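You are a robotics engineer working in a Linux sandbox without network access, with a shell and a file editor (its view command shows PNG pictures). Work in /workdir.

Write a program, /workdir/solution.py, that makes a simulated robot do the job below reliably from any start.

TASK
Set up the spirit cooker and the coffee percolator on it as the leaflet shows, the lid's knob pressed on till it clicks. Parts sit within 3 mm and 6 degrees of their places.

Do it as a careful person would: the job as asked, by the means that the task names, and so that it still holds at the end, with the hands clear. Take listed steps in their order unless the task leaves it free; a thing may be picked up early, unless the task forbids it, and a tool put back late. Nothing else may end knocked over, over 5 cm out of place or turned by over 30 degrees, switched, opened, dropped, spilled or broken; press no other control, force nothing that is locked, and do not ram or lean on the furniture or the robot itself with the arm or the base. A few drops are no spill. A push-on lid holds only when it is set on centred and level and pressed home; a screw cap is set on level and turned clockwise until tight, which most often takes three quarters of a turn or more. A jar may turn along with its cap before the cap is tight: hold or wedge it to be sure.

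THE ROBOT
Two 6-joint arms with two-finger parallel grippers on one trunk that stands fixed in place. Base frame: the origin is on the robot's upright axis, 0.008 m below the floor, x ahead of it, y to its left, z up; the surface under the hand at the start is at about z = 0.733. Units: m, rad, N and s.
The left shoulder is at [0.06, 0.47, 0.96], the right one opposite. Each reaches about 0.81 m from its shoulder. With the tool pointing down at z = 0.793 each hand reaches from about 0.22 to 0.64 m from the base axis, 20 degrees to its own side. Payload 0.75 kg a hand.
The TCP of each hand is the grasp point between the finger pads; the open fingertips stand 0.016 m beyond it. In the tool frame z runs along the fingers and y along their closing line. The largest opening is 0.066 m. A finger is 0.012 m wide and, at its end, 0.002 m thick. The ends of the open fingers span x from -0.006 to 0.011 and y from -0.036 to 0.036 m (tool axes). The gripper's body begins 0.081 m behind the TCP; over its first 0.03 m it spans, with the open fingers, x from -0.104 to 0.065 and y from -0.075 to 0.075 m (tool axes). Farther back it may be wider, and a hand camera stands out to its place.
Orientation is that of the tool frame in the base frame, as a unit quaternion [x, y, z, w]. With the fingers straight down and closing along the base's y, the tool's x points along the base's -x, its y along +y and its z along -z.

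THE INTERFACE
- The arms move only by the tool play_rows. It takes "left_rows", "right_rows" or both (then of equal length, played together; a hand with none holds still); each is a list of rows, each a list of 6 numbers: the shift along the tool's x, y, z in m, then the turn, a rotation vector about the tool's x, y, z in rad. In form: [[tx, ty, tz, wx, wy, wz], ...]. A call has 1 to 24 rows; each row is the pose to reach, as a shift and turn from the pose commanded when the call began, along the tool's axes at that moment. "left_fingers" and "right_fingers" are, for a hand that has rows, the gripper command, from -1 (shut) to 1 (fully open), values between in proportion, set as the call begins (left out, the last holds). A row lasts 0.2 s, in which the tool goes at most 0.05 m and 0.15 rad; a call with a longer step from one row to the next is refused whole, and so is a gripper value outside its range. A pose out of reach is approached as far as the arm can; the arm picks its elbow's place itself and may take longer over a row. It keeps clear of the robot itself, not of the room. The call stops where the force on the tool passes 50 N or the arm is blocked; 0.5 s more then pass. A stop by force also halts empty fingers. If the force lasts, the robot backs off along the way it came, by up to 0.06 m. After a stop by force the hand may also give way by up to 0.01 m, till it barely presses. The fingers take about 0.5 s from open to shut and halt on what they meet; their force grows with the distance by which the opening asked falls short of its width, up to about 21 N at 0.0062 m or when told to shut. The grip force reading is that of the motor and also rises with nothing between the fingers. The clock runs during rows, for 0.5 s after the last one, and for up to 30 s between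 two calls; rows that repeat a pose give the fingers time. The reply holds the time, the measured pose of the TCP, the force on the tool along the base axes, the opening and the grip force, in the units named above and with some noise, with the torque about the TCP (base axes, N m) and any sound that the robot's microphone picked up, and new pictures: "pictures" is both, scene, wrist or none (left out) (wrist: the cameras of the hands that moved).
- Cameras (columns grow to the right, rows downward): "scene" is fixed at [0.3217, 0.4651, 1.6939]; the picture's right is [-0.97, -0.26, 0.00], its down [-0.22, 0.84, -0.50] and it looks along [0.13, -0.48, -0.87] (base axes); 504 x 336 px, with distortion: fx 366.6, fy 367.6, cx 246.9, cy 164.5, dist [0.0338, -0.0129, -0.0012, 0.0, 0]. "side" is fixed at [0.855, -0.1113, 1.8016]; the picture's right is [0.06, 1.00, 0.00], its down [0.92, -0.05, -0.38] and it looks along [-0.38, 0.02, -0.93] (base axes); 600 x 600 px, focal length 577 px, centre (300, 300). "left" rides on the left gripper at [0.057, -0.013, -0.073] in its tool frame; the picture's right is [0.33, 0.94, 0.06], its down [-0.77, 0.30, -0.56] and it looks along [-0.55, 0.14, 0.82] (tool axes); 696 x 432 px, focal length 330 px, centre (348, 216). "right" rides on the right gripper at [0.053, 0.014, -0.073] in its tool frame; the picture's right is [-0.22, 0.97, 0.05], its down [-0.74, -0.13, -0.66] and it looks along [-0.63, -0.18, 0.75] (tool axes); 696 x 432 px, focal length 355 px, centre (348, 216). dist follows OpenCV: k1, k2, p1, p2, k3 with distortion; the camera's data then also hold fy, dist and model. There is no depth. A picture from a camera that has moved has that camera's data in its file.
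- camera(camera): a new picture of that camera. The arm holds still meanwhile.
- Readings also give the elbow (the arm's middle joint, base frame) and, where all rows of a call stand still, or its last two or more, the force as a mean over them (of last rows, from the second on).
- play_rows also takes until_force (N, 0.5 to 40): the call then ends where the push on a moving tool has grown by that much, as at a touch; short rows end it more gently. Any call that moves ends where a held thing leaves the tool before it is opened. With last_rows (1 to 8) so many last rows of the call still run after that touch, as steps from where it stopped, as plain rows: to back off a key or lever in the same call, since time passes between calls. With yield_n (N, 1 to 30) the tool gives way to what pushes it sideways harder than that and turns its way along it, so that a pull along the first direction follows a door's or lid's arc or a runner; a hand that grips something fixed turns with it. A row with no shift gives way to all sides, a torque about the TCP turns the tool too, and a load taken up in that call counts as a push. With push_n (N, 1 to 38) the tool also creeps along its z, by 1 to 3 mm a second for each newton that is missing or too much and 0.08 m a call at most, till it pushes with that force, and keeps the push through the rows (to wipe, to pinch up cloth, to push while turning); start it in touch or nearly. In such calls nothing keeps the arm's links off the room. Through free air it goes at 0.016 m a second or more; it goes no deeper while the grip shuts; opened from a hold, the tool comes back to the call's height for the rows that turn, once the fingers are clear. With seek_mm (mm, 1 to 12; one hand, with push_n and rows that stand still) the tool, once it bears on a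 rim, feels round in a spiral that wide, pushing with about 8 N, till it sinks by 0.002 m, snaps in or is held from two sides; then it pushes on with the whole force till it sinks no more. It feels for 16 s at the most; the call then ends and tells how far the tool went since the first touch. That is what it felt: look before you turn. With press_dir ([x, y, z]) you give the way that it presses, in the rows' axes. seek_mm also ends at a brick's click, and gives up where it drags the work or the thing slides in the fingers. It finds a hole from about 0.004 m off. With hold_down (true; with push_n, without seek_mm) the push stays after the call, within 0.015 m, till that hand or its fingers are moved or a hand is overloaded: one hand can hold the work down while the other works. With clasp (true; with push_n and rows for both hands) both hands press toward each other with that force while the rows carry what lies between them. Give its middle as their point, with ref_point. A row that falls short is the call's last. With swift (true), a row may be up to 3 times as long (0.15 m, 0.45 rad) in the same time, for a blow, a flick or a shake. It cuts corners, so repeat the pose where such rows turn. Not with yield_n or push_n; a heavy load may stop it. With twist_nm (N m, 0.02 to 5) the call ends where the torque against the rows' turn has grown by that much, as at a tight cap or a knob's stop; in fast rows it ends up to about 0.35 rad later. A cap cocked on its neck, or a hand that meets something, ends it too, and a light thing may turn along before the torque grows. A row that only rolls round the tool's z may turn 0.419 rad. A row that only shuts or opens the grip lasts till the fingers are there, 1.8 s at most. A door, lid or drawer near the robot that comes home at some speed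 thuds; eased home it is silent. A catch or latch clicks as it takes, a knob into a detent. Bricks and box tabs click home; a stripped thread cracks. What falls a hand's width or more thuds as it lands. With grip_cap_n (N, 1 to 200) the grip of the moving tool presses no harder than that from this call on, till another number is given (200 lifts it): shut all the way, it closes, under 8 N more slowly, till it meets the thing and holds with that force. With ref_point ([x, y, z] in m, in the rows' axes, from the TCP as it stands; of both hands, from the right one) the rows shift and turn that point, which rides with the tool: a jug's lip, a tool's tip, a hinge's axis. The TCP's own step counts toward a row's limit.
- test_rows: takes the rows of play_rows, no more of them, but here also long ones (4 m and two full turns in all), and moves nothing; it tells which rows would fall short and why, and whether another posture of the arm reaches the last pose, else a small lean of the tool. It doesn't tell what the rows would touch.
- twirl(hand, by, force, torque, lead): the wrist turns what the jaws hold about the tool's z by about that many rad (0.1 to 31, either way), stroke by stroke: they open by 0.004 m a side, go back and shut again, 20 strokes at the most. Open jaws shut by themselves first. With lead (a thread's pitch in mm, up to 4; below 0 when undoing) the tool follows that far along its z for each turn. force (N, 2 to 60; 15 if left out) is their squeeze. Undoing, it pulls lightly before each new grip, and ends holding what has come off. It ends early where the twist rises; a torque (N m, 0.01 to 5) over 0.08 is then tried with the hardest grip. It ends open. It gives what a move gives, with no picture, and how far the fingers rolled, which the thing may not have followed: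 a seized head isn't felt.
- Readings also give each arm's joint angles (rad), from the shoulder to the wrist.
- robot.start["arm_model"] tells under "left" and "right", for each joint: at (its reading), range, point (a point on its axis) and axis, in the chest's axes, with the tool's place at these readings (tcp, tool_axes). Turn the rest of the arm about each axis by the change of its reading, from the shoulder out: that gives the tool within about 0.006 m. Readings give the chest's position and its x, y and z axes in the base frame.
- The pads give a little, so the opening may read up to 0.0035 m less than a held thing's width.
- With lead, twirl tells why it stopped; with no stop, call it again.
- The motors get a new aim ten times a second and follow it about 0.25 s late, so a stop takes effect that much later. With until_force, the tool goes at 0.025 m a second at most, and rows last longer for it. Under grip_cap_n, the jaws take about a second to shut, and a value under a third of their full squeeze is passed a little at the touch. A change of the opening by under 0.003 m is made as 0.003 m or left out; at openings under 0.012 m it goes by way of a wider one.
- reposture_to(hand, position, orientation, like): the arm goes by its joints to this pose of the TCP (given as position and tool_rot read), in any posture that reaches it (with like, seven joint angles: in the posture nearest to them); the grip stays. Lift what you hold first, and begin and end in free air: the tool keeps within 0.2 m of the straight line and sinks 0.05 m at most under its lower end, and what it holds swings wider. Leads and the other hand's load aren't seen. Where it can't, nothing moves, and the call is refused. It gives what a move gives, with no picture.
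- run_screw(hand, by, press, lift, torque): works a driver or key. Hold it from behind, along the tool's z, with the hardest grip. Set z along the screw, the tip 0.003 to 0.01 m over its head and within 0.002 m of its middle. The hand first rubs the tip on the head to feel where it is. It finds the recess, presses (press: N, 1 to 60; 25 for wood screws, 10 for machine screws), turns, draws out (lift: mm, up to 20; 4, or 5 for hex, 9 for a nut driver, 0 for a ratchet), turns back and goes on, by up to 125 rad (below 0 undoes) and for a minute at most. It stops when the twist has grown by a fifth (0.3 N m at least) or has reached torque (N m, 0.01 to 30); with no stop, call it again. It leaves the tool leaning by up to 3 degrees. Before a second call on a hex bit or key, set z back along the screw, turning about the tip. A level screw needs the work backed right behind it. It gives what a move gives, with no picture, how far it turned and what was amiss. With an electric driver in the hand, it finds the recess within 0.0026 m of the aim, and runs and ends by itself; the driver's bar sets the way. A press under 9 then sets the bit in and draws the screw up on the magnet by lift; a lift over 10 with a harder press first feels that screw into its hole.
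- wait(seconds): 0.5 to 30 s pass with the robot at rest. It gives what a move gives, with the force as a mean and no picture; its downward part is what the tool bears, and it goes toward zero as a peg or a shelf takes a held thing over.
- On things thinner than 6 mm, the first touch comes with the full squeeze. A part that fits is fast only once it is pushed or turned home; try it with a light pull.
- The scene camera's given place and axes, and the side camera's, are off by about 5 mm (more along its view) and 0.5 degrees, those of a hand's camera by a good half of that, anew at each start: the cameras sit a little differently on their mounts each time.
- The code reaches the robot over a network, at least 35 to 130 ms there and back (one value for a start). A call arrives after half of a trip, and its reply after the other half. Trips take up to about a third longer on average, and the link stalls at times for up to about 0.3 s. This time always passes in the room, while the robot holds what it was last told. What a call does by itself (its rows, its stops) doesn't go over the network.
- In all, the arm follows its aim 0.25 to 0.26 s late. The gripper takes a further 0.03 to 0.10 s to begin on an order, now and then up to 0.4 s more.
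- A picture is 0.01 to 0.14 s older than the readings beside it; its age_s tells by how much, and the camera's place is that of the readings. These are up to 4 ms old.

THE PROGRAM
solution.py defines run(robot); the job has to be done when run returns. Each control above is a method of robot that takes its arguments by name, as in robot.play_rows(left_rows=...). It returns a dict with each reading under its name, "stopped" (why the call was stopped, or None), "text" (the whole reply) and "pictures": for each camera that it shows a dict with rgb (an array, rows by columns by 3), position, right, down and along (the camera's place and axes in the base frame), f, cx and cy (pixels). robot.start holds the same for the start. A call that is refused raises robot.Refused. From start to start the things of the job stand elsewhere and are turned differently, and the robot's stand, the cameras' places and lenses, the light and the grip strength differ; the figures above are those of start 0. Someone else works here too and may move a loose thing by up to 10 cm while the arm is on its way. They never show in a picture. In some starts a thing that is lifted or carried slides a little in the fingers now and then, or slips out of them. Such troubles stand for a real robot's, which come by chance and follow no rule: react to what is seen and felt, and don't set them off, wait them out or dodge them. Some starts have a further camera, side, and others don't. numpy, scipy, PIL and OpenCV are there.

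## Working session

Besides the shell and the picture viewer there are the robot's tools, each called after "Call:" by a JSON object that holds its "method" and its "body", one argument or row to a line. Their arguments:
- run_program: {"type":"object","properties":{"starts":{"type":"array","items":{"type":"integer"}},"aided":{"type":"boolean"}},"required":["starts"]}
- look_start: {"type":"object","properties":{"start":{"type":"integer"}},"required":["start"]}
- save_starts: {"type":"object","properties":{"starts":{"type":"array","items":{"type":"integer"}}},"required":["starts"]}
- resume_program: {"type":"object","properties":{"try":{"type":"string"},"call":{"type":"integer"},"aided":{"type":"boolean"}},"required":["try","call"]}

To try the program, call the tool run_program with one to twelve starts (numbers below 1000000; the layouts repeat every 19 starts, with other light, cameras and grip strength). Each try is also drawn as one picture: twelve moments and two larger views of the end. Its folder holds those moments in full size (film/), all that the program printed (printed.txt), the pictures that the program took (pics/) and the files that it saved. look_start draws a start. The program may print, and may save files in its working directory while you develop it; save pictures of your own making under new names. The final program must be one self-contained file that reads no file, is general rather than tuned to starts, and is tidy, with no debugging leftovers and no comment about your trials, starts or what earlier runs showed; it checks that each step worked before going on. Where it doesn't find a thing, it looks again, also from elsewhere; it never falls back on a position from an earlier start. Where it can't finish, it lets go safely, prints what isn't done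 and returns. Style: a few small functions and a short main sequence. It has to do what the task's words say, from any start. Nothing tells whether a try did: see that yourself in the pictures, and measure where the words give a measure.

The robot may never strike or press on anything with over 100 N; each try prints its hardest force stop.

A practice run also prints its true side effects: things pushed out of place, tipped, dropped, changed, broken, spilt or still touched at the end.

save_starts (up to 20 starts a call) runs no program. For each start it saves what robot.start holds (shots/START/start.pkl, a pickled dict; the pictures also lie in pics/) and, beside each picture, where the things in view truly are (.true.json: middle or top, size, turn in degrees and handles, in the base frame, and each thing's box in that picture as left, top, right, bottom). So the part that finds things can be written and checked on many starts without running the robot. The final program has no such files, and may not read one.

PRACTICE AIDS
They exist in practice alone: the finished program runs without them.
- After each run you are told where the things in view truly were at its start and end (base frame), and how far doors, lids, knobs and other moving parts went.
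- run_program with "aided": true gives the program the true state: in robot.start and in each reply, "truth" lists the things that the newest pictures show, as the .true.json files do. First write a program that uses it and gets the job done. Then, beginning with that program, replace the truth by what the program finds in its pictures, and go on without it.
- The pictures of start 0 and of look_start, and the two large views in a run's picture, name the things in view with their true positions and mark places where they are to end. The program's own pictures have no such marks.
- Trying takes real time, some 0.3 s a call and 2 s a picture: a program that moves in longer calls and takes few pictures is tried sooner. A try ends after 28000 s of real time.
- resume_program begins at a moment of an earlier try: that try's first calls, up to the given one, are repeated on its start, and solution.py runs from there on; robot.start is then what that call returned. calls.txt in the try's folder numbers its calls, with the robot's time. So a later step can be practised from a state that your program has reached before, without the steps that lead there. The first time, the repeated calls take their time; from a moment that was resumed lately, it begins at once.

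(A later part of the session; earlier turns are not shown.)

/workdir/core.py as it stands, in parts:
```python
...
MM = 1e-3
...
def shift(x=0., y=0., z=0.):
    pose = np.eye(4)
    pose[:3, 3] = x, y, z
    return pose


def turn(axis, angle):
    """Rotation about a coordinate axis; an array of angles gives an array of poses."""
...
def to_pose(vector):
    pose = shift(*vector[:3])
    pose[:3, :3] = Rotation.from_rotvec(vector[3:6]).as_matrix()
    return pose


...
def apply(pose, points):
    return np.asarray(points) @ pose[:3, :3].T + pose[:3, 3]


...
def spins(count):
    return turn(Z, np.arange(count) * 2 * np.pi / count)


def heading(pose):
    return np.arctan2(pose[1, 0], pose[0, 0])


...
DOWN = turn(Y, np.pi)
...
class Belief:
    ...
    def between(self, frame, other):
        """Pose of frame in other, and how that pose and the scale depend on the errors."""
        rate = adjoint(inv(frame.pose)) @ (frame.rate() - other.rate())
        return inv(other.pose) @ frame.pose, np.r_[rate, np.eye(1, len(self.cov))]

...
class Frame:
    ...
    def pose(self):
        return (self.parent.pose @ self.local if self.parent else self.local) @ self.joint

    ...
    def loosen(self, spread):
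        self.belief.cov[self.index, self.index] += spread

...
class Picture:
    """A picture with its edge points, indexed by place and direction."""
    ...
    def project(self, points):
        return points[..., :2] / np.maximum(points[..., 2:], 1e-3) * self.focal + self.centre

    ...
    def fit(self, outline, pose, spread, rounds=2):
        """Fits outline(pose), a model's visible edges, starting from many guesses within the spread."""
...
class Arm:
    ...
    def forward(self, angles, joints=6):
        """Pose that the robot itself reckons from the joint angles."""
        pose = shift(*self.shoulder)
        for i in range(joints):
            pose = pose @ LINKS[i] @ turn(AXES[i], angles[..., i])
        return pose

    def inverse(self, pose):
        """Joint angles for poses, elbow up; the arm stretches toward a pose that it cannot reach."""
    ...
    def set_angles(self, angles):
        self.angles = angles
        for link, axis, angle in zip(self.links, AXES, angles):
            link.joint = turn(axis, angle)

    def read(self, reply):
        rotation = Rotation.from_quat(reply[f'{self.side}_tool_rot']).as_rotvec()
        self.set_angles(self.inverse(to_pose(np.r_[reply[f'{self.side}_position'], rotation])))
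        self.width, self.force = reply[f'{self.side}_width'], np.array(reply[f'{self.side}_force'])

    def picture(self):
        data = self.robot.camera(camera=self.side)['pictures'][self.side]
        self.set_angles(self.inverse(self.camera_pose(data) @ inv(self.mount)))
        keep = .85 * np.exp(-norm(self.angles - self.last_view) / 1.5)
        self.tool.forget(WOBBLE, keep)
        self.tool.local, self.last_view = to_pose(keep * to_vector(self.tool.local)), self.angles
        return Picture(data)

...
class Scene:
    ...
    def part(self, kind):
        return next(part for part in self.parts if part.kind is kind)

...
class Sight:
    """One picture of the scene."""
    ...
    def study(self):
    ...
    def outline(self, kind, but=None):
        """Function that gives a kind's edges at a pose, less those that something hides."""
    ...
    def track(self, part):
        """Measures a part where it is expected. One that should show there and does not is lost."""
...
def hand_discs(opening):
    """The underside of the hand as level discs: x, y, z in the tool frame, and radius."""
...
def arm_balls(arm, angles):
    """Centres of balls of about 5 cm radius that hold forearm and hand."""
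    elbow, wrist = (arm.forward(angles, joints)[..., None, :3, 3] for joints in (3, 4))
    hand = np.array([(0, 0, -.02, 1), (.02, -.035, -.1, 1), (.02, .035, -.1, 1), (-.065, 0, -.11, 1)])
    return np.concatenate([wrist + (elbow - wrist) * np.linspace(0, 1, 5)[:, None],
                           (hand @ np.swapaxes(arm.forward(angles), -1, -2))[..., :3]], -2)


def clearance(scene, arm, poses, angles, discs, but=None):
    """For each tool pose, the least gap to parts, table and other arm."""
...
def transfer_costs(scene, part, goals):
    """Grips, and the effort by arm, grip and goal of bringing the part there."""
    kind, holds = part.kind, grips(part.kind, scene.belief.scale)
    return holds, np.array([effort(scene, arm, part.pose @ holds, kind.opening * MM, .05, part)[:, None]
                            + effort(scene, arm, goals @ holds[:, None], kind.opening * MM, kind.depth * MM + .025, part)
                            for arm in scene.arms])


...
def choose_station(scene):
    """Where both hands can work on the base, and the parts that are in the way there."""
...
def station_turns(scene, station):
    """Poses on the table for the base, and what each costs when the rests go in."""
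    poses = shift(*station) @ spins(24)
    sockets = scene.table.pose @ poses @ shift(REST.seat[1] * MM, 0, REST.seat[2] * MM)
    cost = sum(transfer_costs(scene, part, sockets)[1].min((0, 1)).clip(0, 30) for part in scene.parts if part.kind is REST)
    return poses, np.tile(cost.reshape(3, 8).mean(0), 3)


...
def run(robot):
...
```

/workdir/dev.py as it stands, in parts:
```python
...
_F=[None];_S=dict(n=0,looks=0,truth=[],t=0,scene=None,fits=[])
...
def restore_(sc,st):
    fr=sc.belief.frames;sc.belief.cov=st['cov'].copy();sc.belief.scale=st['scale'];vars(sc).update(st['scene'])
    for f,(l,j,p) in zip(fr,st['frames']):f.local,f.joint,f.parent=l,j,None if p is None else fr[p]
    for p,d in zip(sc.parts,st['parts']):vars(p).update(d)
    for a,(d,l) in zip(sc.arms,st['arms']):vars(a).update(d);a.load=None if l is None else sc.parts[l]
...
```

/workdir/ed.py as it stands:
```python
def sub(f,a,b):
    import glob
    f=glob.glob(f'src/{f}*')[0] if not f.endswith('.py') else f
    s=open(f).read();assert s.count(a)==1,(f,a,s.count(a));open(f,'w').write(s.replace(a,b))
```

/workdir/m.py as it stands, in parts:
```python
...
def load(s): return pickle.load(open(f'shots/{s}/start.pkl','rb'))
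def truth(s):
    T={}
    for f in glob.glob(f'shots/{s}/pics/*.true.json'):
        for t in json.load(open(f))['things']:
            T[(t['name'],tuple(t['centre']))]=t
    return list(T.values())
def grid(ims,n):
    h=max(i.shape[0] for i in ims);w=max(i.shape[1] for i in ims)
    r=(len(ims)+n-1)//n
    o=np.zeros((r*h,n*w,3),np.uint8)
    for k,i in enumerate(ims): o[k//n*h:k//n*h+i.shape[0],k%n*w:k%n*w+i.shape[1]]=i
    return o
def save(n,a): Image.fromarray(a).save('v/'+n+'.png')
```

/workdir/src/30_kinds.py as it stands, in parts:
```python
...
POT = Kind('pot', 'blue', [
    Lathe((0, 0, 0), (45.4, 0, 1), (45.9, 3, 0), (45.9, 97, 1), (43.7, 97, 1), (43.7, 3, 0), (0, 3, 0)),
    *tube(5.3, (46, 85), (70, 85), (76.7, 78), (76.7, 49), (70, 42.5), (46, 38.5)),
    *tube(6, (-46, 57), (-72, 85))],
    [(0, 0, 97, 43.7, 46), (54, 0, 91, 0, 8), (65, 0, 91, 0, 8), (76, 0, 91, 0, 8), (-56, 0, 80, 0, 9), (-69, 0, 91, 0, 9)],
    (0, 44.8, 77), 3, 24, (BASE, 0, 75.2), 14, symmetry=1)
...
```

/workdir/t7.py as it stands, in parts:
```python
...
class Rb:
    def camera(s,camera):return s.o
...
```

```bash
cd /workdir && cat dev.py build.py ed.py m.py tplan.py; ls runs runs/009_start1 runs/009_start1/L
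```

```text
# ---- development harness
import pickle as _pk, time as _t, copy as _cp, os as _os, traceback as _tb
np.set_printoptions(suppress=True, linewidth=220)
_F=[None];_S=dict(n=0,looks=0,truth=[],t=0,scene=None,fits=[])
def P_(*a):
    if _F[0] is None:_F[0]=open('out.txt','w');_os.makedirs('L',exist_ok=True)
    print(*a,file=_F[0],flush=True)
def mm_(v,k=1):return (np.asarray(v)*1e3).round(k).tolist()
class Wrap:
    def __init__(s,r):s.r=r;s.start=r.start;s.Refused=r.Refused
    def __deepcopy__(s,m):return None
    def __getattr__(s,n):
        def f(**k):
            o=getattr(s.r,n)(**k);_S['n']+=1
            if o.get('pictures') and 'truth' in o:_S['truth']=o['truth']
            if n!='camera':
                _S['t']=o.get('time_s');h='left' if 'left_rows' in k else 'right'
                ex=[l for l in o['text'].split('\n') if not l.startswith(('left_','right_','time_s','chest','truth')) and 'allow a turn' not in l]
                if 'time_s' in o:P_('   .',_S['n'],_S['t'],h[0],len(k.get(h+'_rows',[])),mm_(o[h+'_position']),o[h+'_force'],'w',mm_(o[h+'_width']),*ex)
            return o
        return f
def state_(sc):
    fr=sc.belief.frames
    return dict(cov=sc.belief.cov.copy(),scale=sc.belief.scale,frames=[(f.local.copy(),f.joint.copy(),fr.index(f.parent) if f.parent else None) for f in fr],
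      parts=[{k:v for k,v in vars(p).items() if isinstance(v,(bool,float,int,np.floating,np.bool_))} for p in sc.parts],
      scene={k:_cp.deepcopy(v) for k,v in vars(sc).items() if k not in('belief','table','arms','parts')},
      arms=[({k:_cp.copy(v) for k,v in vars(a).items() if isinstance(v,(float,int,str,np.ndarray))},sc.parts.index(a.load) if a.load else None) for a in sc.arms])
def restore_(sc,st):
    fr=sc.belief.frames;sc.belief.cov=st['cov'].copy();sc.belief.scale=st['scale'];vars(sc).update(st['scene'])
    for f,(l,j,p) in zip(fr,st['frames']):f.local,f.joint,f.parent=l,j,None if p is None else fr[p]
    for p,d in zip(sc.parts,st['parts']):vars(p).update(d)
    for a,(d,l) in zip(sc.arms,st['arms']):vars(a).update(d);a.load=None if l is None else sc.parts[l]
def true_(p,T):
    c=apply(p.pose,np.array([5.9e-3*(p.kind is POT),0,p.kind.height/2])*p.belief.scale)
    t=min((t for t in T if t['name'].split()[-1]==p.kind.name.split()[-1]),key=lambda t:norm(c-t['centre']),default=None)
    return '' if t is None else ' d%s tilt %.0f/%s'%(mm_(c-t['centre'],0),np.degrees(tilt(p.pose)),t['tilt'])
def overlay_(v,seen,z=1):
    im=cv2.resize(v.picture.rgb.astype(np.uint8),None,fx=z,fy=z,interpolation=cv2.INTER_CUBIC)
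    for p in v.scene.parts:
        if p.score:
            M=inv(v.arm.camera.pose)@p.pose;u=np.int32((v.picture.project(apply(M,v.outline(p.kind,p)(M)[:,:3]))+.5)*z)
            im[u[:,1],u[:,0]]=(0,255,0) if p in seen else (255,0,255) if p.found else (255,0,0)
    return np.ascontiguousarray(im[::-1,::-1])
_study,_track,_fit,_loosen=Sight.study,Sight.track,Picture.fit,Frame.loosen
def fit_(s,*a,**k):
    _S['fit']=_fit(s,*a,**k);return _S['fit']
def loosen_(s,*a,**k):
    _S['loose']=True;return _loosen(s,*a,**k)
def track_(s,p,*a,**k):
    _S['loose']=False;_S['fit']=None;b=inv(s.arm.camera.pose)@p.pose;r=_track(s,p,*a,**k);f=_S['fit']
    if f and f.length:_S['fits'].append((p,r,f.score,f.length,_S['loose'],to_vector(inv(b)@inv(s.arm.camera.pose)@p.pose)))
    return r
def report_(s,T):
    out=[]
    for p,r,sc,ln,lo,d in _S['fits']:
        if r or not p.found or p.parent is not s.scene.table:
            out.append('      %s%d %s %.2f/%d%s'%(p.kind.name.split()[-1],s.scene.parts.index(p),'ok' if r else '--' if p.found else 'LOST',sc,ln,' MOVED' if lo else '')+((' step%s'%mm_(d[:3])+' %.1fdeg'%np.degrees(norm(d[3:]))) if r else '')+true_(p,T))
    return '\n'.join(out)
def study_(s,*a,**k):
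    t0=_t.time();st=state_(s.scene);_S['fits']=[];seen=_study(s,*a,**k);n=_S['looks'];_S['looks']+=1
    P_('  look',n,s.arm.side,'call',_S['n'],'%.1fs'%(_t.time()-t0),'scale %.4f table %.4f'%(s.belief.scale,s.scene.table.pose[2,3]),'missing',[p.kind.name for p in s.scene.parts if not p.found]);P_(report_(s,_S['truth']))
    cv2.imwrite('L/%03d.jpg'%n,overlay_(s,seen)[...,::-1],[1,92])
    _pk.dump(dict(state=st,side=s.arm.side,rgb=cv2.imencode('.png',s.picture.rgb.astype(np.uint8))[1],f=s.picture.focal,truth=_S['truth']),open('L/%03d.pkl'%n,'wb'))
    return seen
Sight.track,Picture.fit,Frame.loosen=track_,fit_,loosen_
def _trace(name):
    f=globals()[name]
    def g(*a,**k):
        lab=' '.join(x.kind.name if isinstance(x,Part) else x.side for x in a if isinstance(x,(Part,Arm)));t0=_t.time()
        if name in('assemble','move_base','press_knob'):_pk.dump(state_(a[0]),open('L/at%d.pkl'%_S['n'],'wb'))
        P_(name,lab,'call',_S['n'])
        try:r=f(*a,**k)
        except Trouble as e:P_('TROUBLE in',name,e);raise
        if name in('align','lower'):
            pt=a[2] if name=='align' else (a[0].load.local[:3,3] if a[0].load else PAD)
            P_(' =>',name,mm_(apply(a[0].tool.pose,pt)-apply(a[1],pt)),'rot',mm_(to_vector(inv(a[1])@a[0].tool.pose)[3:],0),'q',a[0].angles.round(2))
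        if name=='choose_transfer':P_(' =>',r[0].side,'lean %.2f'%tilt(r[1]@DOWN),'%.1fs'%(_t.time()-t0))
        if name=='assemble':P_(' => seat error',mm_(to_vector(inv(nearest(seats(*a),a[1].pose))@a[1].pose)))
        return r
    globals()[name]=g
for _n in 'survey align lower pick place let_go move_base assemble view choose_transfer stations press_knob'.split():
    if _n in globals():_trace(_n)
_run=run
def run(robot):
    Sight.study=study_;t0=_t.time();P_('start')
    try:_run(Wrap(robot))
    except Exception:P_(_tb.format_exc());raise
    finally:P_('END real %.0fs cpu %.0fs'%(_t.time()-t0,_t.process_time()))
import sys,glob
s='\n'.join(open(f).read().rstrip('\n')+'\n\n' for f in sorted(glob.glob('src/*.py'))).rstrip('\n')+'\n'
open('core.py','w').write(s)
if len(sys.argv)>1 and sys.argv[1]=='dev':
    s+='\n\n'+open('dev.py').read()
    for f in sys.argv[2:]:s+='\n\n'+open(f).read()
if len(sys.argv)==1 or sys.argv[1]=='dev':open('solution.py','w').write(s)
def sub(f,a,b):
    import glob
    f=glob.glob(f'src/{f}*')[0] if not f.endswith('.py') else f
    s=open(f).read();assert s.count(a)==1,(f,a,s.count(a));open(f,'w').write(s.replace(a,b))
import pickle,numpy as np,cv2,json,glob
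from PIL import Image
def load(s): return pickle.load(open(f'shots/{s}/start.pkl','rb'))
def truth(s):
    T={}
    for f in glob.glob(f'shots/{s}/pics/*.true.json'):
        for t in json.load(open(f))['things']:
            T[(t['name'],tuple(t['centre']))]=t
    return list(T.values())
def grid(ims,n):
    h=max(i.shape[0] for i in ims);w=max(i.shape[1] for i in ims)
    r=(len(ims)+n-1)//n
    o=np.zeros((r*h,n*w,3),np.uint8)
    for k,i in enumerate(ims): o[k//n*h:k//n*h+i.shape[0],k%n*w:k%n*w+i.shape[1]]=i
    return o
def save(n,a): Image.fromarray(a).save('v/'+n+'.png')
import sys,time
from m import *
import core
from core import *
np.set_printoptions(suppress=True,linewidth=200)
class Rb:pass
def mk(s,rng=None):
    r=Rb();r.start=load(s);sc=Scene(r);T=truth(s)
    b=[t for t in T if 'base' in t['name']][0];sc.table.local=shift(z=b['foot_top_z'][0]);sc.belief.scale=b['size'][0]/.145
    for p in sc.parts:
        t=[t for t in T if t['name'].split()[-1]==p.kind.name.split()[-1]][0];T.remove(t)
        p.local=shift(*t['centre'][:2],.008*(p.kind is REST))@turn(Z,np.radians(t['yaw']+90*(p.kind is BASE)))@shift(-.0059*(p.kind is POT));p.found=True;p.score=.8
    for a in sc.arms:a.set_angles(a.inverse(shift(.35,.45*a.sign,1.02)@DOWN))
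    return sc
if __name__=='__main__':
  for s in eval(sys.argv[1]):
    sc=mk(s);t0=time.time();out=[]
    for p in sc.parts:
        if p.kind is BASE:
            st,way=choose_station(sc)
            for w in way:
                g,e=side_spots(sc,w,st);a,h,k=choose_transfer(sc,w,sc.table.pose@g,e);w.local=g[k];out.append('[%s %s]'%(w.kind.name,g[k][:2,3].round(2)))
            g,e=station_turns(sc,st);g=sc.table.pose@g
        else:g,e=seats(sc,p),0
        try:a,h,k=choose_transfer(sc,p,g,e)
        except Trouble:out.append(p.kind.name+' FAIL');k=0
        else:out.append('%s %s%.1f/%.1f'%(p.kind.name.split()[-1][:4],a.side[0],tilt(h@DOWN),transfer_costs(sc,p,g[[k]])[1].min()))
        p.local=inv(sc.table.pose)@g[k];p.seated=True
    print(s,sc.parts[0].pose[:2,3].round(2),*out,'%.0fs'%(time.time()-t0),flush=True)
runs:
002_start0
003_start7
004_start7
005_start7
007_start0
007_start1
007_start10
007_start11
007_start2
007_start3
007_start4
007_start5
007_start6
007_start7
007_start8
007_start9
008_start0
009_start1

runs/009_start1:
L
calls.txt
film
film.png
out.txt
pics
printed.txt
solution.py

runs/009_start1/L:
000.jpg
000.pkl
001.jpg
001.pkl
002.jpg
002.pkl
003.jpg
003.pkl
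004.jpg
004.pkl
005.jpg
005.pkl
006.jpg
006.pkl
at48.pkl
at52.pkl
at56.pkl
at9.pkl
```

```bash
cd /workdir && cat runs/009_start1/out.txt | cut -c1-200 | head -130; python -c "
from m import *
for t in truth(1):print(t)"
```

```text
start
survey  call 0
   . 1 2.4 r 9 [349.6, -448.9, 1020.5] [5.6, -0.3, 2.0] w 65.9
view left call 1
   . 2 5.9 l 14 [417.8, 139.8, 1015.6] [-1.2, -0.5, -3.2] w 65.9
  look 0 left call 3 6.6s scale 1.0153 table 0.7332 missing ['base', 'burner', 'pot rest', 'wind shield', 'stem', 'lid', 'knob']
      rest2 ok 0.82/162 step[-0.7, -0.7, -2.8] 2.9deg d[9.0, 1.0, 5.0] tilt 0/0
      basket8 ok 0.74/633 step[0.3, 1.1, 1.8] 0.1deg d[9.0, 2.0, 5.0] tilt 0/0
      rest3 ok 0.70/117 step[0.2, 0.3, 0.0] 0.3deg d[8.0, -0.0, 5.0] tilt 0/0
      pot6 ok 0.66/999 step[-1.5, -2.0, 0.4] 2.1deg d[0.0, -11.0, 5.0] tilt 0/0
   . 4 16.1 l 14 [342.9, 456.0, 1021.1] [5.5, -1.1, 1.9] w 65.9
   . 5 17.3 l 3 [341.8, 456.8, 1019.6] [0.5, 0.8, 1.2] w 65.9
view right call 5
   . 6 20.9 r 15 [397.1, -180.4, 1020.6] [-5.5, -5.6, -3.3] w 65.9
  look 1 right call 7 6.5s scale 1.0164 table 0.7304 missing ['burner', 'wind shield', 'stem', 'lid', 'knob']
      pot6 ok 0.65/299 step[4.3, -13.9, -7.7] 1.4deg d[-5.0, -14.0, 2.0] tilt 0/0
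      basket8 ok 0.70/674 step[2.3, -7.1, 0.9] 0.6deg d[3.0, -1.0, 2.0] tilt 0/0
      rest2 ok 0.65/162 step[-0.8, -0.4, 0.0] 0.9deg d[2.0, -2.0, 2.0] tilt 0/0
      rest3 ok 0.74/168 step[-0.4, 0.3, 0.0] 0.5deg d[2.0, -3.0, 2.0] tilt 0/0
      base0 ok 0.80/1551 step[-0.5, 0.1, 1.3] 0.4deg d[1.0, -1.0, 2.0] tilt 0/0
      rest4 ok 0.69/168 step[0.1, -0.1, -0.1] 1.7deg d[0.0, -0.0, 2.0] tilt 0/0
view right call 7
   . 8 30.6 r 12 [403.1, -426.2, 1021.5] [6.7, 1.3, 1.1] w 65.9
  look 2 right call 9 2.0s scale 1.0164 table 0.7309 missing []
      stem7 ok 0.92/369 step[0.0, -0.3, 1.2] 0.2deg d[1.0, -2.0, 3.0] tilt 0/0
      lid9 ok 0.91/427 step[0.1, -0.3, -0.3] 0.1deg d[-0.0, -1.0, 2.0] tilt 0/0
      knob10 ok 0.86/101 step[-0.0, -0.0, 0.0] 0.0deg d[1.0, -2.0, 3.0] tilt 0/0
      burner1 ok 0.81/772 step[-0.2, 1.0, 0.0] 0.1deg d[1.0, -2.0, 2.0] tilt 0/0
      shield5 ok 0.82/922 step[-0.0, -0.2, -0.3] 0.0deg d[1.0, -2.0, 2.0] tilt 0/0
move_base  call 9
choose_transfer pot call 9
 => left lean 0.80 0.1s
pick left pot call 9
   . 10 36.7 l 15 [578.2, 175.8, 886.5] [-7.4, 2.2, 0.0] w 65.9
  look 3 left call 11 0.1s scale 1.0172 table 0.7289 missing []
      base0 ok 0.75/1271 step[-6.5, -5.3, 2.3] 1.1deg d[4.0, -2.0, 0.0] tilt 0/0
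      shield5 ok 0.91/299 step[-0.7, 1.5, -0.1] 0.3deg d[0.0, -5.0, 0.0] tilt 0/0
      pot6 ok 0.77/954 step[0.2, 0.0, -1.1] 0.2deg d[0.0, -13.0, 0.0] tilt 0/0
      stem7 ok 0.73/121 step[0.2, 0.2, -0.2] 0.0deg d[3.0, -2.0, 1.0] tilt 0/0
      basket8 ok 0.75/618 step[0.2, -0.8, -0.1] 0.0deg d[6.0, -1.0, 1.0] tilt 0/0
   . 12 38.4 l 1 [584.5, 167.7, 869.6] [-6.9, 2.5, 0.9] w 24.3
align left call 12
   . 13 39.3 l 1 [585.8, 168.4, 853.0] [-4.6, 1.3, 0.7] w 24.3
   . 14 40.1 l 1 [584.5, 168.2, 850.7] [1.4, -0.3, 2.8] w 24.3
 => align [0.9, -0.5, 1.0] rot [-1.0, -0.0, 3.0] q [-0.3   0.86  1.12 -0.87  1.04  1.58]
  look 4 left call 15 0.1s scale 1.0159 table 0.7311 missing []
      base0 ok 0.63/236 step[-1.0, 0.6, -0.4] 0.2deg d[3.0, -2.0, 3.0] tilt 0/0
      pot6 ok 0.80/1555 step[-0.4, -0.4, -0.0] 0.1deg d[-0.0, -13.0, 2.0] tilt 0/0
      stem7 ok 0.77/236 step[1.6, -0.5, -0.1] 0.1deg d[2.0, -2.0, 3.0] tilt 0/0
      basket8 ok 0.75/216 step[0.0, -0.1, 0.1] 0.0deg d[5.0, -0.0, 3.0] tilt 0/0
      burner1 ok 0.69/214 step[0.9, -0.5, 0.6] 0.1deg d[-0.0, -2.0, 3.0] tilt 0/0
align left call 15
   . 16 41.3 l 1 [583.9, 168.2, 849.9] [1.5, -0.8, 1.1] w 24.3
   . 17 42.1 l 1 [581.3, 169.4, 846.2] [4.0, -2.3, 0.4] w 24.3
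   . 18 42.8 l 1 [581.6, 170.2, 845.7] [-3.2, 0.7, -1.4] w 24.3
   . 19 43.7 l 1 [582.4, 169.7, 848.0] [-2.6, -0.1, -1.3] w 24.3
 => align [-0.8, 0.3, -1.5] rot [4.0, -4.0, -8.0] q [-0.3   0.86  1.13 -0.88  1.04  1.59]
lower left call 19
   . 20 44.7 l 2 [584.9, 169.5, 845.9] [-1.3, 0.2, 1.3] w 24.3
   . 21 45.7 l 2 [584.2, 168.4, 841.0] [1.2, 0.4, 2.9] w 24.3
   . 22 46.7 l 2 [582.8, 168.6, 835.4] [1.6, -0.5, 1.7] w 24.3
   . 23 47.7 l 2 [583.2, 169.3, 829.4] [2.0, 0.9, 2.0] w 24.3
   . 24 48.7 l 2 [582.3, 169.2, 823.7] [0.6, -0.2, 1.6] w 24.3
   . 25 49.7 l 2 [582.0, 169.3, 818.4] [-7.7, 1.7, 3.8] w 24.5
 => lower [-0.9, 0.2, -1.5] rot [6.0, 2.0, -8.0] q [-0.3   0.91  1.13 -0.9   1.01  1.63]
align left call 25
 => align [-0.9, 0.2, -1.5] rot [6.0, 2.0, -8.0] q [-0.3   0.91  1.13 -0.9   1.01  1.63]
   . 26 51.3 l 4 [584.3, 168.8, 818.6] [0.2, 0.1, 3.2] w 4.6
   . 27 52.7 l 4 [581.4, 171.1, 833.5] [5.3, -2.0, -5.6] w 4.5
place left pot call 27
   . 28 53.9 l 3 [580.9, 171.4, 933.3] [0.5, -1.4, -5.8] w 4.5
   . 29 57.2 l 14 [343.0, -178.7, 931.2] [-5.4, 12.1, -2.7] w 4.5
   . 30 58.4 l 3 [342.2, -184.6, 851.9] [0.3, -2.9, 0.1] w 4.5
  look 5 left call 31 0.1s scale 1.0163 table 0.7314 missing []
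      base0 ok 0.64/956 step[0.8, 0.1, -2.0] 0.2deg d[3.0, -2.0, 3.0] tilt 0/0
      pot6 ok 0.47/1030 step[-0.8, -4.7, 1.9] 3.0deg d[5.0, -17.0, 1.0] tilt 2/5
align left call 31
   . 32 59.6 l 1 [342.6, -179.9, 830.2] [-0.5, -0.8, 0.0] w 4.5
   . 33 60.4 l 1 [342.2, -178.1, 825.9] [2.5, -7.9, -3.7] w 4.5
   . 34 61.3 l 1 [342.0, -178.5, 825.9] [0.9, -3.7, -4.9] w 4.5
   . 35 62.1 l 1 [342.5, -178.6, 826.2] [2.5, -6.0, -6.2] w 4.5
   . 36 62.9 l 1 [342.7, -180.9, 834.2] [1.0, -0.6, -6.5] w 4.5
 => align [-0.9, -0.2, -1.4] rot [4.0, 2.0, -3.0] q [-1.21  1.02  0.85  0.38  0.54 -0.43]
align left call 36
   . 37 63.6 l 1 [345.3, -183.6, 837.8] [0.3, -1.9, 0.1] w 4.5
   . 38 64.4 l 1 [344.0, -180.3, 820.8] [-0.5, 2.8, -0.4] w 4.5
 => align [0.6, -0.2, 2.1] rot [-1.0, -0.0, -7.0] q [-1.21  1.05  0.85  0.41  0.52 -0.46]
lower left call 38
   . 39 65.4 l 2 [342.6, -179.6, 814.1] [-2.5, 9.4, 0.1] w 4.5
   . 40 66.4 l 2 [343.5, -181.6, 814.2] [-3.1, 9.4, 3.9] w 4.5
   . 41 67.4 l 2 [343.8, -181.9, 814.3] [-3.9, 9.9, 6.1] w 4.5
 => lower [1.0, -1.8, 4.4] rot [1.0, -9.0, 3.0] q [-1.22  1.06  0.85  0.42  0.5  -0.47]
let_go left call 41
   . 42 69.8 l 4 [343.7, -181.8, 814.2] [-2.2, 4.9, 1.4] w 24.5
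   . 43 71.6 l 6 [341.9, -181.0, 840.1] [-0.1, -0.9, -3.3] w 24.5
  look 6 left call 44 0.1s scale 1.0185 table 0.7311 missing []
      base0 ok 0.75/1083 step[0.3, 0.0, 0.1] 0.2deg d[2.0, -4.0, 3.0] tilt 0/0
      shield5 ok 0.93/383 step[3.6, 1.2, -0.9] 0.5deg d[-1.0, -5.0, 3.0] tilt 0/0
      pot6 ok 0.74/1572 step[-3.1, -3.6, -0.8] 0.8deg d[-1.0, -13.0, 3.0] tilt 0/0
      knob10 ok 0.81/145 step[-0.5, 1.0, -0.4] 0.1deg d[0.0, -4.0, 3.0] tilt 0/0
choose_transfer base call 44
TROUBLE in choose_transfer no hand can carry the base to its place
TROUBLE in move_base no hand can carry the base to its place
   . 45 73.7 l 4 [341.9, -181.5, 843.1] [1.0, -6.0, -3.1] w 34.6
   . 46 74.9 l 3 [341.9, -181.8, 880.9] [0.6, -0.2, -3.8] w 34.6
   . 47 76.3 r 4 [402.3, -426.9, 1022.0] [6.7, 0.9, 0.3] w 65.9
   . 48 77.5 r 3 [401.5, -427.4, 1060.1] [0.8, 0.3, -2.8] w 65.9
survey  call 48
move_base  call 48
choose_transfer base call 48
TROUBLE in choose_transfer no hand can carry the base to its place
TROUBLE in move_base no hand can carry the base to its place
   . 49 79.0 l 4 [341.0, -182.5, 884.5] [0.7, 0.3, -2.4] w 44.5
   . 50 80.2 l 3 [341.7, -183.1, 923.5] [0.0, -0.8, -3.1] w 44.5
   . 51 81.6 r 4 [401.5, -427.4, 1060.6] [0.9, -0.1, -3.8] w 65.9
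   . 52 82.8 r 3 [400.2, -427.2, 1102.0] [-7.2, -0.9, -4.3] w 65.9
survey  call 52
move_base  call 52
choose_transfer base call 52
TROUBLE in choose_transfer no hand can carry the base to its place
TROUBLE in move_base no hand can carry the base to its place
   . 53 84.3 l 4 [341.5, -183.2, 924.4] [0.0, -0.7, -3.1] w 54.6
   . 54 85.5 l 3 [341.1, -183.8, 958.5] [0.9, 0.0, -2.9] w 54.6
   . 55 86.9 r 4 [399.9, -427.1, 1102.6] [-6.3, -1.1, -4.8] w 65.9
   . 56 88.0 r 3 [400.0, -426.8, 1141.5] [-6.7, -0.8, -4.5] w 65.9
survey  call 56
move_base  call 56
choose_transfer base call 56
TROUBLE in choose_transfer no hand can carry the base to its place
TROUBLE in move_base no hand can carry the base to its place
{'name': 'spirit cooker base', 'centre': [0.543, -0.134, 0.754], 'size': [0.148, 0.148, 0.051], 'yaw': -56.0, 'tilt': 0, 'foot_top_z': [0.728, 0.78], 'box': [27, 114, 206, 231]}
{'name': 'brass spirit burner', 'centre': [0.316, -0.51, 0.75], 'size': [0.059, 0.059, 0.043], 'yaw': -86.0, 'tilt': 0, 'foot_top_z': [0.728, 0.772]}
{'name': 'pot rest', 'centre': [0.285, 0.13, 0.762], 'size': [0.032, 0.004, 0.051], 'yaw': 20.0, 'tilt': 0, 'foot_top_z': [0.736, 0.788]}
{'name': 'pot rest', 'centre': [0.31, 0.065, 0.762], 'size': [0.032, 0.004, 0.051], 'yaw': 7.0, 'tilt': 0, 'foot_top_z': [0.736, 0.788]}
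{'name': 'pot rest', 'centre': [0.296, 0.016, 0.762], 'size': [0.032, 0.004, 0.051], 'yaw': -10.0, 'tilt': 0, 'foot_top_z': [0.736, 0.788]}
{'name': 'orange wind shield', 'centre': [0.525, -0.479, 0.762], 'size': [0.149, 0.149, 0.067], 'yaw': -171.0, 'tilt': 0, 'foot_top_z': [0.728, 0.795]}
{'name': 'blue percolator pot', 'centre': [0.544, 0.165, 0.778], 'size': [0.16, 0.095, 0.099], 'yaw': 58.0, 'tilt': 0, 'foot_top_z': [0.728, 0.827], 'box': [370, 189, 493, 341]}
{'name': 'percolator stem', 'centre': [0.35, -0.339, 0.773], 'size': [0.085, 0.085, 0.09], 'yaw': 4.0, 'tilt': 0, 'foot_top_z': [0.728, 0.818]}
{'name': 'percolator basket', 'centre': [0.341, -0.086, 0.748], 'size': [0.075, 0.075, 0.039], 'yaw': -49.0, 'tilt': 0, 'foot_top_z': [0.728, 0.768], 'box': [116, 0, 190, 9]}
{'name': 'percolator lid', 'centre': [0.445, -0.644, 0.747], 'size': [0.097, 0.097, 0.036], 'yaw': -139.0, 'tilt': 0, 'foot_top_z': [0.728, 0.765]}
{'name': 'amber lid knob', 'centre': [0.477, -0.329, 0.74], 'size': [0.03, 0.03, 0.024], 'yaw': -64.0, 'tilt': 0, 'foot_top_z': [0.728, 0.752]}
```

View /workdir/runs/009_start1/film.png

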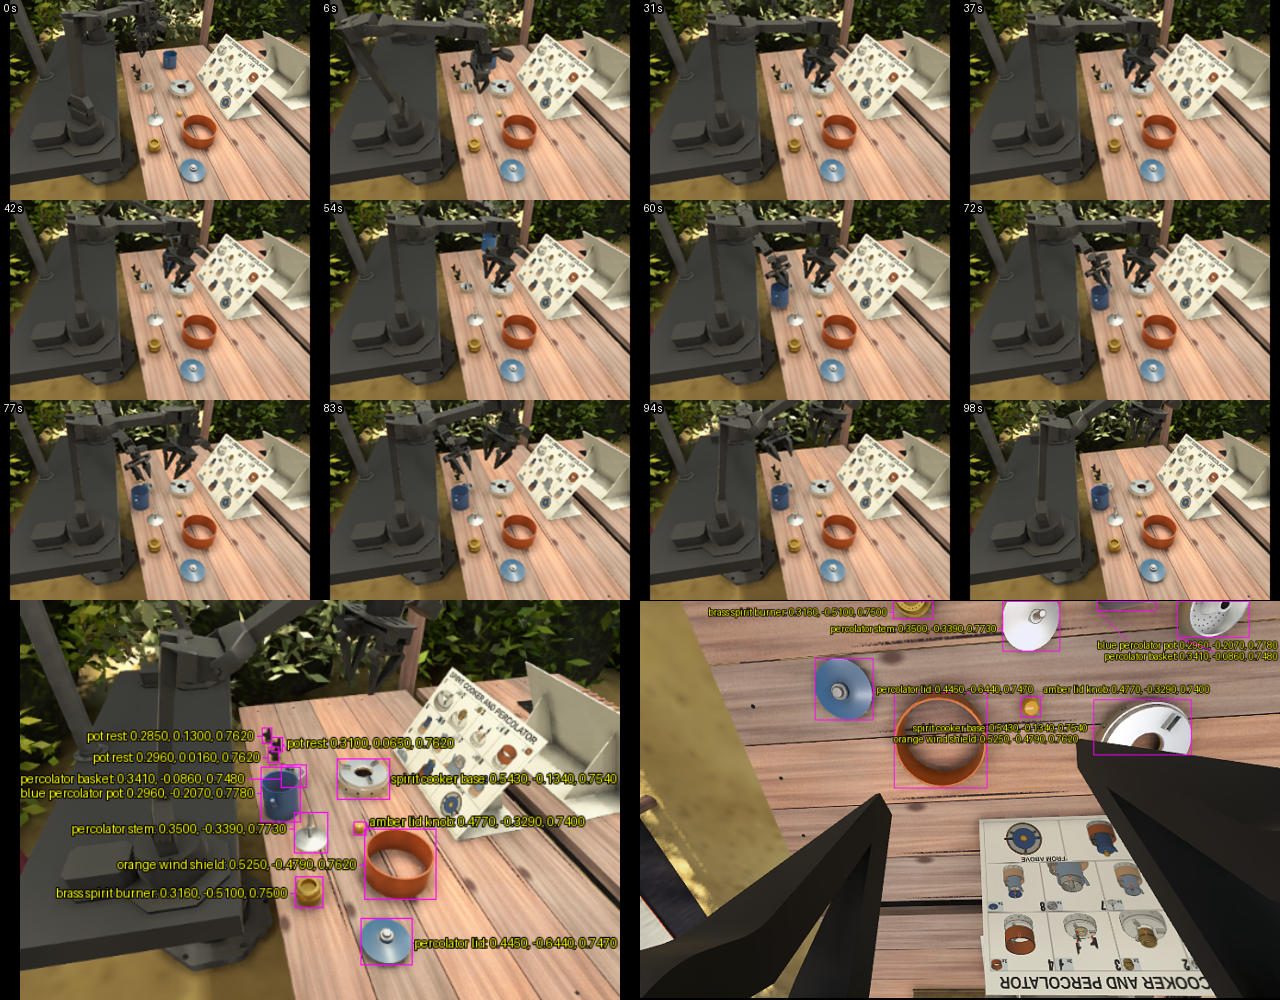

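```bash
cd /workdir && cat > rp.py <<'E'
# replay helpers
import sys,time,pickle
from m import *
import subprocess;subprocess.run([sys.executable,'build.py','core'])
exec(open('core.py').read());exec(open('dev.py').read().split('def _trace')[0])
_F[0]=sys.stdout
class Rb:pass
def at(run,name):
    d=glob.glob(f'runs/{run}*')[0];st=pickle.load(open(f'{d}/L/{name}.pkl','rb'))
    r=Rb();r.start=load(0);sc=Scene(r);restore_(sc,st.get('state',st));return sc,st
def resight(run,n):
    sc,st=at(run,'%03d'%n);arm=sc.arms[st['side']=='right']
    v=Sight.__new__(Sight);v.scene,v.belief,v.arm=sc,sc.belief,arm
    v.picture=Picture(dict(rgb=cv2.imdecode(st['rgb'],1),f=st['f'],cx=348,cy=216));_S['fits']=[];_S['truth']=st['truth'];return v
E
cat > t.py <<'E'
from rp import *
sc,_=at('009','at9')
for p in sc.parts:print(p.kind.name,p.pose[:3,3].round(3),np.degrees(heading(p.pose)).round())
st,way=choose_station(sc);print(st,[w.kind.name for w in way])
sc,_=at('009','at48')
st,way=choose_station(sc);print(st,[w.kind.name for w in way])
E
python t.py; python tplan.py [1]
```

```text
base [ 0.545 -0.134  0.731] 34.0
burner [ 0.317 -0.512  0.731] -1.0
pot rest [0.298 0.014 0.739] -10.0
pot rest [0.312 0.062 0.739] 7.0
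pot rest [0.285 0.129 0.739] 28.0
wind shield [ 0.526 -0.481  0.731] -1.0
pot [0.541 0.157 0.731] -113.0
stem [ 0.351 -0.341  0.731] 1.0
basket [ 0.344 -0.087  0.731] 3.0
lid [ 0.445 -0.645  0.731] -2.0
knob [ 0.478 -0.331  0.731] -3.0
[0.45807366 0.04490017] ['pot']
[0.46078322 0.04331658] []
1 [0.45 0.02] base r0.1/0.3 burn r0.3/3.5 rest l0.0/0.9 rest l0.1/1.2 rest l0.4/1.5 shie r0.0/0.2 pot l0.1/0.2 stem r0.4/2.7 bask l0.3/2.2 lid r0.4/1.6 knob r0.4/2.7 1s
```

View /workdir/runs/009_start1/L/003.jpg

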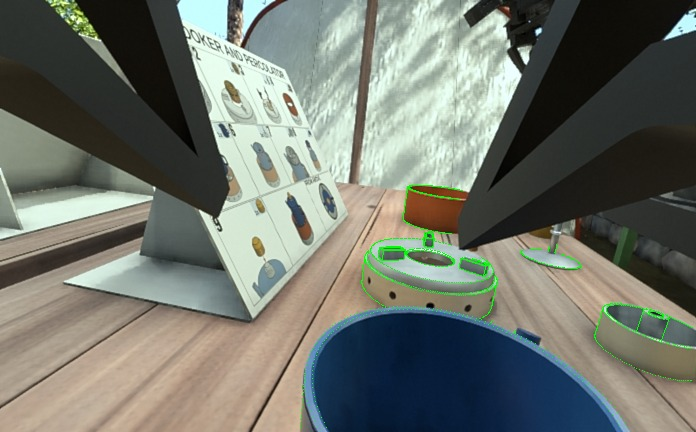

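```bash
cd /workdir && cat > t.py <<'E'
from rp import *
sc,_=at('009','at48')
st,way=choose_station(sc)
g,e=station_turns(sc,st);print(e.round(1))
print(transfer_costs(sc,sc.parts[0],sc.table.pose@g)[1].min((1,2)))
for a in sc.arms:a.set_angles(a.inverse(shift(.35,.45*a.sign,1.02)@DOWN))
g,e=station_turns(sc,st);print(e.round(1))
print(transfer_costs(sc,sc.parts[0],sc.table.pose@g)[1].min((1,2)))
for s in range(19):
    print(s,' '.join('%s(%.2f,%.2f)'%(t['name'].split()[-1][:4],*t['centre'][:2]) for t in sorted(truth(s),key=lambda t:t['name'])))
E
python t.py
```

```text
[2.7 2.6 2.7 2.7 1.8 1.7 1.9 2.8 2.7 2.6 2.7 2.7 1.8 1.7 1.9 2.8 2.7 2.6 2.7 2.7 1.8 1.7 1.9 2.8]
[inf inf]
[2.4 2.4 2.6 2.7 1.8 1.7 1.9 2.5 2.4 2.4 2.6 2.7 1.8 1.7 1.9 2.5 2.4 2.4 2.6 2.7 1.8 1.7 1.9 2.5]
[       inf 0.59352329]
0 knob(0.42,-0.09) pot(0.46,-0.28) burn(0.42,0.04) shie(0.62,0.24) bask(0.39,-0.44) lid(0.52,-0.44) stem(0.73,-0.42) rest(0.42,0.24) rest(0.41,0.20) rest(0.42,0.15) base(0.60,-0.06)
1 knob(0.48,-0.33) pot(0.54,0.17) burn(0.32,-0.51) shie(0.53,-0.48) bask(0.34,-0.09) lid(0.45,-0.64) stem(0.35,-0.34) rest(0.28,0.13) rest(0.31,0.07) rest(0.30,0.02) base(0.54,-0.13)
2 knob(0.36,0.14) pot(0.64,-0.21) burn(0.43,0.43) shie(0.51,0.25) bask(0.35,-0.04) lid(0.68,-0.38) stem(0.48,-0.24) rest(0.32,0.31) rest(0.33,0.28) rest(0.32,0.26) base(0.53,-0.02)
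3 knob(0.28,0.03) pot(0.58,0.11) burn(0.40,-0.46) shie(0.56,-0.46) bask(0.36,-0.07) lid(0.48,-0.30) stem(0.33,-0.25) rest(0.29,0.18) rest(0.29,0.15) rest(0.29,0.08) base(0.55,-0.12)
4 knob(0.32,-0.04) pot(0.53,0.11) burn(0.31,-0.19) shie(0.54,-0.29) bask(0.36,-0.39) lid(0.42,-0.55) stem(0.34,-0.30) rest(0.36,0.26) rest(0.35,0.21) rest(0.35,0.17) base(0.47,-0.08)
5 knob(0.35,-0.20) pot(0.51,-0.22) burn(0.27,0.09) shie(0.47,0.20) bask(0.35,-0.45) lid(0.48,-0.42) stem(0.36,-0.12) rest(0.30,0.24) rest(0.29,0.20) rest(0.29,0.18) base(0.51,-0.03)
6 knob(0.37,-0.04) pot(0.59,-0.16) burn(0.32,0.12) shie(0.50,0.30) bask(0.55,-0.36) lid(0.39,-0.44) stem(0.45,-0.23) rest(0.32,0.29) rest(0.33,0.22) rest(0.34,0.17) base(0.49,0.01)
7 knob(0.23,0.21) pot(0.57,-0.23) burn(0.29,0.07) shie(0.52,0.20) bask(0.36,-0.32) lid(0.38,-0.48) stem(0.39,-0.21) rest(0.28,0.27) rest(0.29,0.24) rest(0.29,0.17) base(0.51,0.01)
8 knob(0.39,-0.16) pot(0.39,-0.33) burn(0.36,-0.07) shie(0.61,-0.31) bask(0.40,-0.52) lid(0.63,-0.49) stem(0.59,0.14) rest(0.39,0.21) rest(0.39,0.17) rest(0.40,0.12) base(0.54,-0.06)
9 knob(0.37,-0.22) pot(0.58,-0.37) burn(0.39,-0.05) shie(0.60,0.13) bask(0.38,-0.46) lid(0.53,-0.64) stem(0.41,-0.32) rest(0.42,0.16) rest(0.41,0.12) rest(0.42,0.07) base(0.53,-0.12)
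10 knob(0.35,-0.11) pot(0.65,0.32) burn(0.56,-0.41) shie(0.52,-0.27) bask(0.37,-0.03) lid(0.40,-0.41) stem(0.36,-0.23) rest(0.36,0.33) rest(0.37,0.24) rest(0.35,0.20) base(0.56,-0.01)
11 knob(0.41,0.22) pot(0.58,-0.23) burn(0.38,0.08) shie(0.54,0.16) bask(0.50,-0.37) lid(0.62,-0.38) stem(0.39,-0.42) rest(0.32,0.29) rest(0.33,0.24) rest(0.34,0.16) base(0.41,-0.10)
12 knob(0.42,-0.06) pot(0.52,-0.18) burn(0.42,0.04) shie(0.67,0.25) bask(0.31,-0.34) lid(0.45,-0.33) stem(0.39,-0.16) rest(0.41,0.36) rest(0.39,0.33) rest(0.39,0.24) base(0.56,0.02)
13 knob(0.50,0.05) pot(0.56,0.20) burn(0.43,0.07) shie(0.61,-0.29) bask(0.40,-0.35) lid(0.65,-0.46) stem(0.47,-0.11) rest(0.38,0.34) rest(0.39,0.29) rest(0.38,0.25) base(0.62,-0.08)
14 knob(0.34,0.09) pot(0.37,-0.04) burn(0.39,0.15) shie(0.57,-0.23) bask(0.58,-0.38) lid(0.39,-0.18) stem(0.57,0.22) rest(0.41,0.35) rest(0.41,0.30) rest(0.41,0.26) base(0.55,-0.02)
15 knob(0.40,0.02) pot(0.57,-0.27) burn(0.35,-0.54) shie(0.49,0.18) bask(0.40,-0.06) lid(0.46,-0.54) stem(0.36,-0.28) rest(0.31,0.23) rest(0.32,0.20) rest(0.33,0.13) base(0.55,-0.02)
16 knob(0.47,-0.14) pot(0.58,0.24) burn(0.42,0.03) shie(0.61,-0.24) bask(0.41,-0.21) lid(0.44,-0.40) stem(0.36,-0.12) rest(0.34,0.31) rest(0.36,0.23) rest(0.35,0.18) base(0.53,-0.02)
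17 knob(0.60,-0.17) pot(0.54,-0.03) burn(0.42,0.12) shie(0.60,-0.29) bask(0.52,-0.47) lid(0.33,-0.48) stem(0.42,-0.26) rest(0.32,0.16) rest(0.33,0.14) rest(0.34,0.10) base(0.37,-0.14)
18 knob(0.37,-0.26) pot(0.56,-0.30) burn(0.33,-0.04) shie(0.55,0.20) bask(0.30,-0.37) lid(0.42,-0.47) stem(0.31,-0.15) rest(0.33,0.24) rest(0.33,0.22) rest(0.30,0.14) base(0.49,-0.01)
```

```bash
cd /workdir && cat > t.py <<'E'
from rp import *
ims=[]
for n in (0,1,6):
    v=resight('009',n);seen=v.study();p=v.scene.part(POT)
    pose,rate=v.belief.between(p,v.arm.camera)
    sp=np.diag(np.array([2,2,1,10,10,200,1])*MM)**2
    c=np.int32(v.picture.project(apply(pose,[0,0,.05])))
    for fl in 0,np.pi:
        f=v.picture.fit(v.outline(POT,p),pose@turn(Z,fl),sp,3);print(n,fl,f.score,f.length,f.error.round(4))
        M=pose@turn(Z,fl)@to_pose(f.error)
        im=cv2.resize(v.picture.rgb.astype(np.uint8),None,fx=2,fy=2,interpolation=cv2.INTER_CUBIC)
        u=np.int32((v.picture.project(apply(M,v.outline(POT,p)(M)[::3,:3]))+.5)*2);im[u[:,1],u[:,0]]=(0,255,0)
        im=np.pad(im,((400,400),(400,400),(0,0)));ims.append(im[2*c[1]+200:2*c[1]+600,2*c[0]+200:2*c[0]+600][::-1,::-1])
save('a',grid(ims[::2]+ims[1::2],3))
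E
python t.py
```

```text
0 0 0.6559333526224275 988.1273729066738 [-0.     -0.0004  0.0002 -0.0043  0.0005 -0.0008  0.0001]
0 3.141592653589793 0.7098849788841609 891.8024676633767 [ 0.      0.0003  0.0001  0.0035 -0.0007  0.0476  0.0001]
1 0 0.6567744792203253 300.8705912144317 [-0.0009  0.0001 -0.0001  0.0033  0.005  -0.1499 -0.0001]
1 3.141592653589793 0.892880329416463 202.5931717794662 [ 0.0008 -0.0001 -0.     -0.0032 -0.0045  0.0286 -0.0001]
6 0 0.7500201653518233 1580.2485307151976 [-0.0003 -0.0001  0.0001  0.0038 -0.0017 -0.2759  0.    ]
6 3.141592653589793 0.7280004073264416 1655.4935055013884 [ 0.0002 -0.0001  0.0001 -0.0052  0.0032 -0.1079  0.    ]
```

View /workdir/v/a.png

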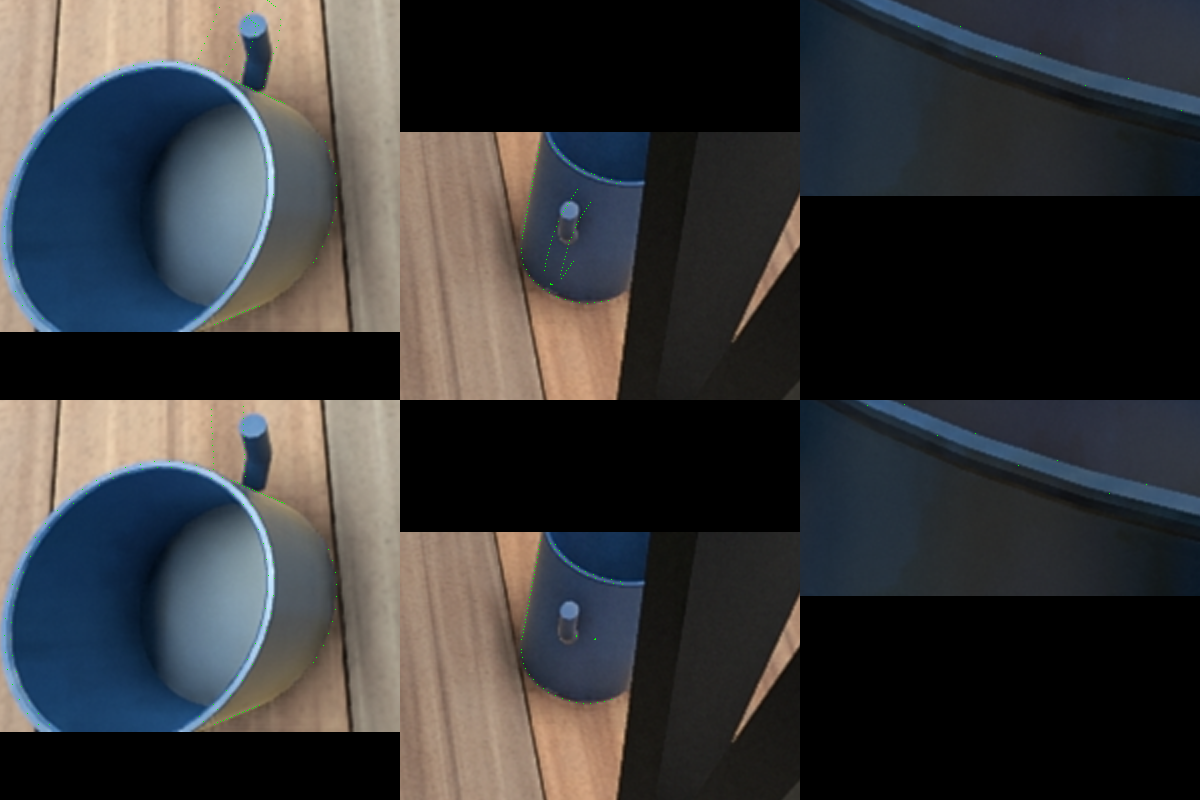

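```bash
cd /workdir && cat > t.py <<'E'
from ed import sub
sub('80','''    """For each tool pose, the least gap to parts, table and other arm."""''','''    """For each tool pose, the least gap to parts and table."""''')
sub('80','''    other = scene.other(arm)
    return np.minimum(gap, norm(balls[:, :, None] - arm_balls(other, other.angles), axis=-1).min((1, 2)) - .125)
''','''    return gap


def elbow_room(scene, arm, angles):
    """For each posture, the gap to the other arm."""
    other = scene.other(arm)
    return norm(arm_balls(arm, angles)[:, :, None] - arm_balls(other, other.angles), axis=-1).min((1, 2)) - .125


def tightness(gap):
    return np.where(gap > -.002, 4 * np.exp(-gap / .008), np.inf)
''')
sub('80','''    gap = clearance(scene, arm, poses[able], angles[able], hand_discs(opening), but)
    cost[able] += np.where(gap > -.002, 4 * np.exp(-gap / .008), np.inf)
''','''    cost[able] += tightness(clearance(scene, arm, poses[able], angles[able], hand_discs(opening), but))
''')
sub('80','''        gap = clearance(scene, arm, arm.forward(across), across, discs, load).min()
''','''        gap = np.min([clearance(scene, arm, arm.forward(across), across, discs, load), elbow_room(scene, arm, across)])
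''')
sub('80','''    if not np.isfinite(cost.min()):
        return []''','''    cost += tightness(elbow_room(scene, arm, arm.inverse(poses)) - .01)
    if not np.isfinite(cost.min()):
        return []''')
sub('40','''        self.inserted = False
''','''        self.inserted, self.facing = False, 0.

    def turn_round(self):
        """Front and back had been mixed up."""
        signs = np.ones(len(self.belief.cov))
        signs[self.index] = -1, -1, 1, -1, -1, 1
        self.local, self.facing = self.local @ turn(Z, np.pi), -self.facing
        self.belief.cov *= np.outer(signs, signs)
        self.loosen(np.diag([.002, .002, 0, 0, 0, .2]) ** 2)
''')
sub('70','''        seen = [part for part in parts if part.found and self.track(part)]
''','''        seen = [part for part in parts if part.found and self.track(part)]
        if (pot := self.scene.part(POT)) in seen:
            self.check_facing(pot)
''')
sub('70','''    def search(self, kind):''','''    def check_facing(self, part):
        """Weighs again which end is which."""
        pose, spread = inv(self.arm.camera.pose) @ part.pose, np.diag(np.array([1, 1, 1, 5, 5, 150, 1]) * MM) ** 2
        same, turned = (self.picture.fit(self.outline(part.kind, part), pose @ spin, spread) for spin in spins(2))
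        part.facing += same.score - turned.score
        if part.facing < 0:
            part.turn_round()
            self.track(part)

    def search(self, kind):''')
sub('70','''        part.parent, part.seated = self.scene.table, False''','''        part.parent, part.seated, part.facing = self.scene.table, False, .02''')
E
python t.py && python build.py dev
```

```text
(no output)
```

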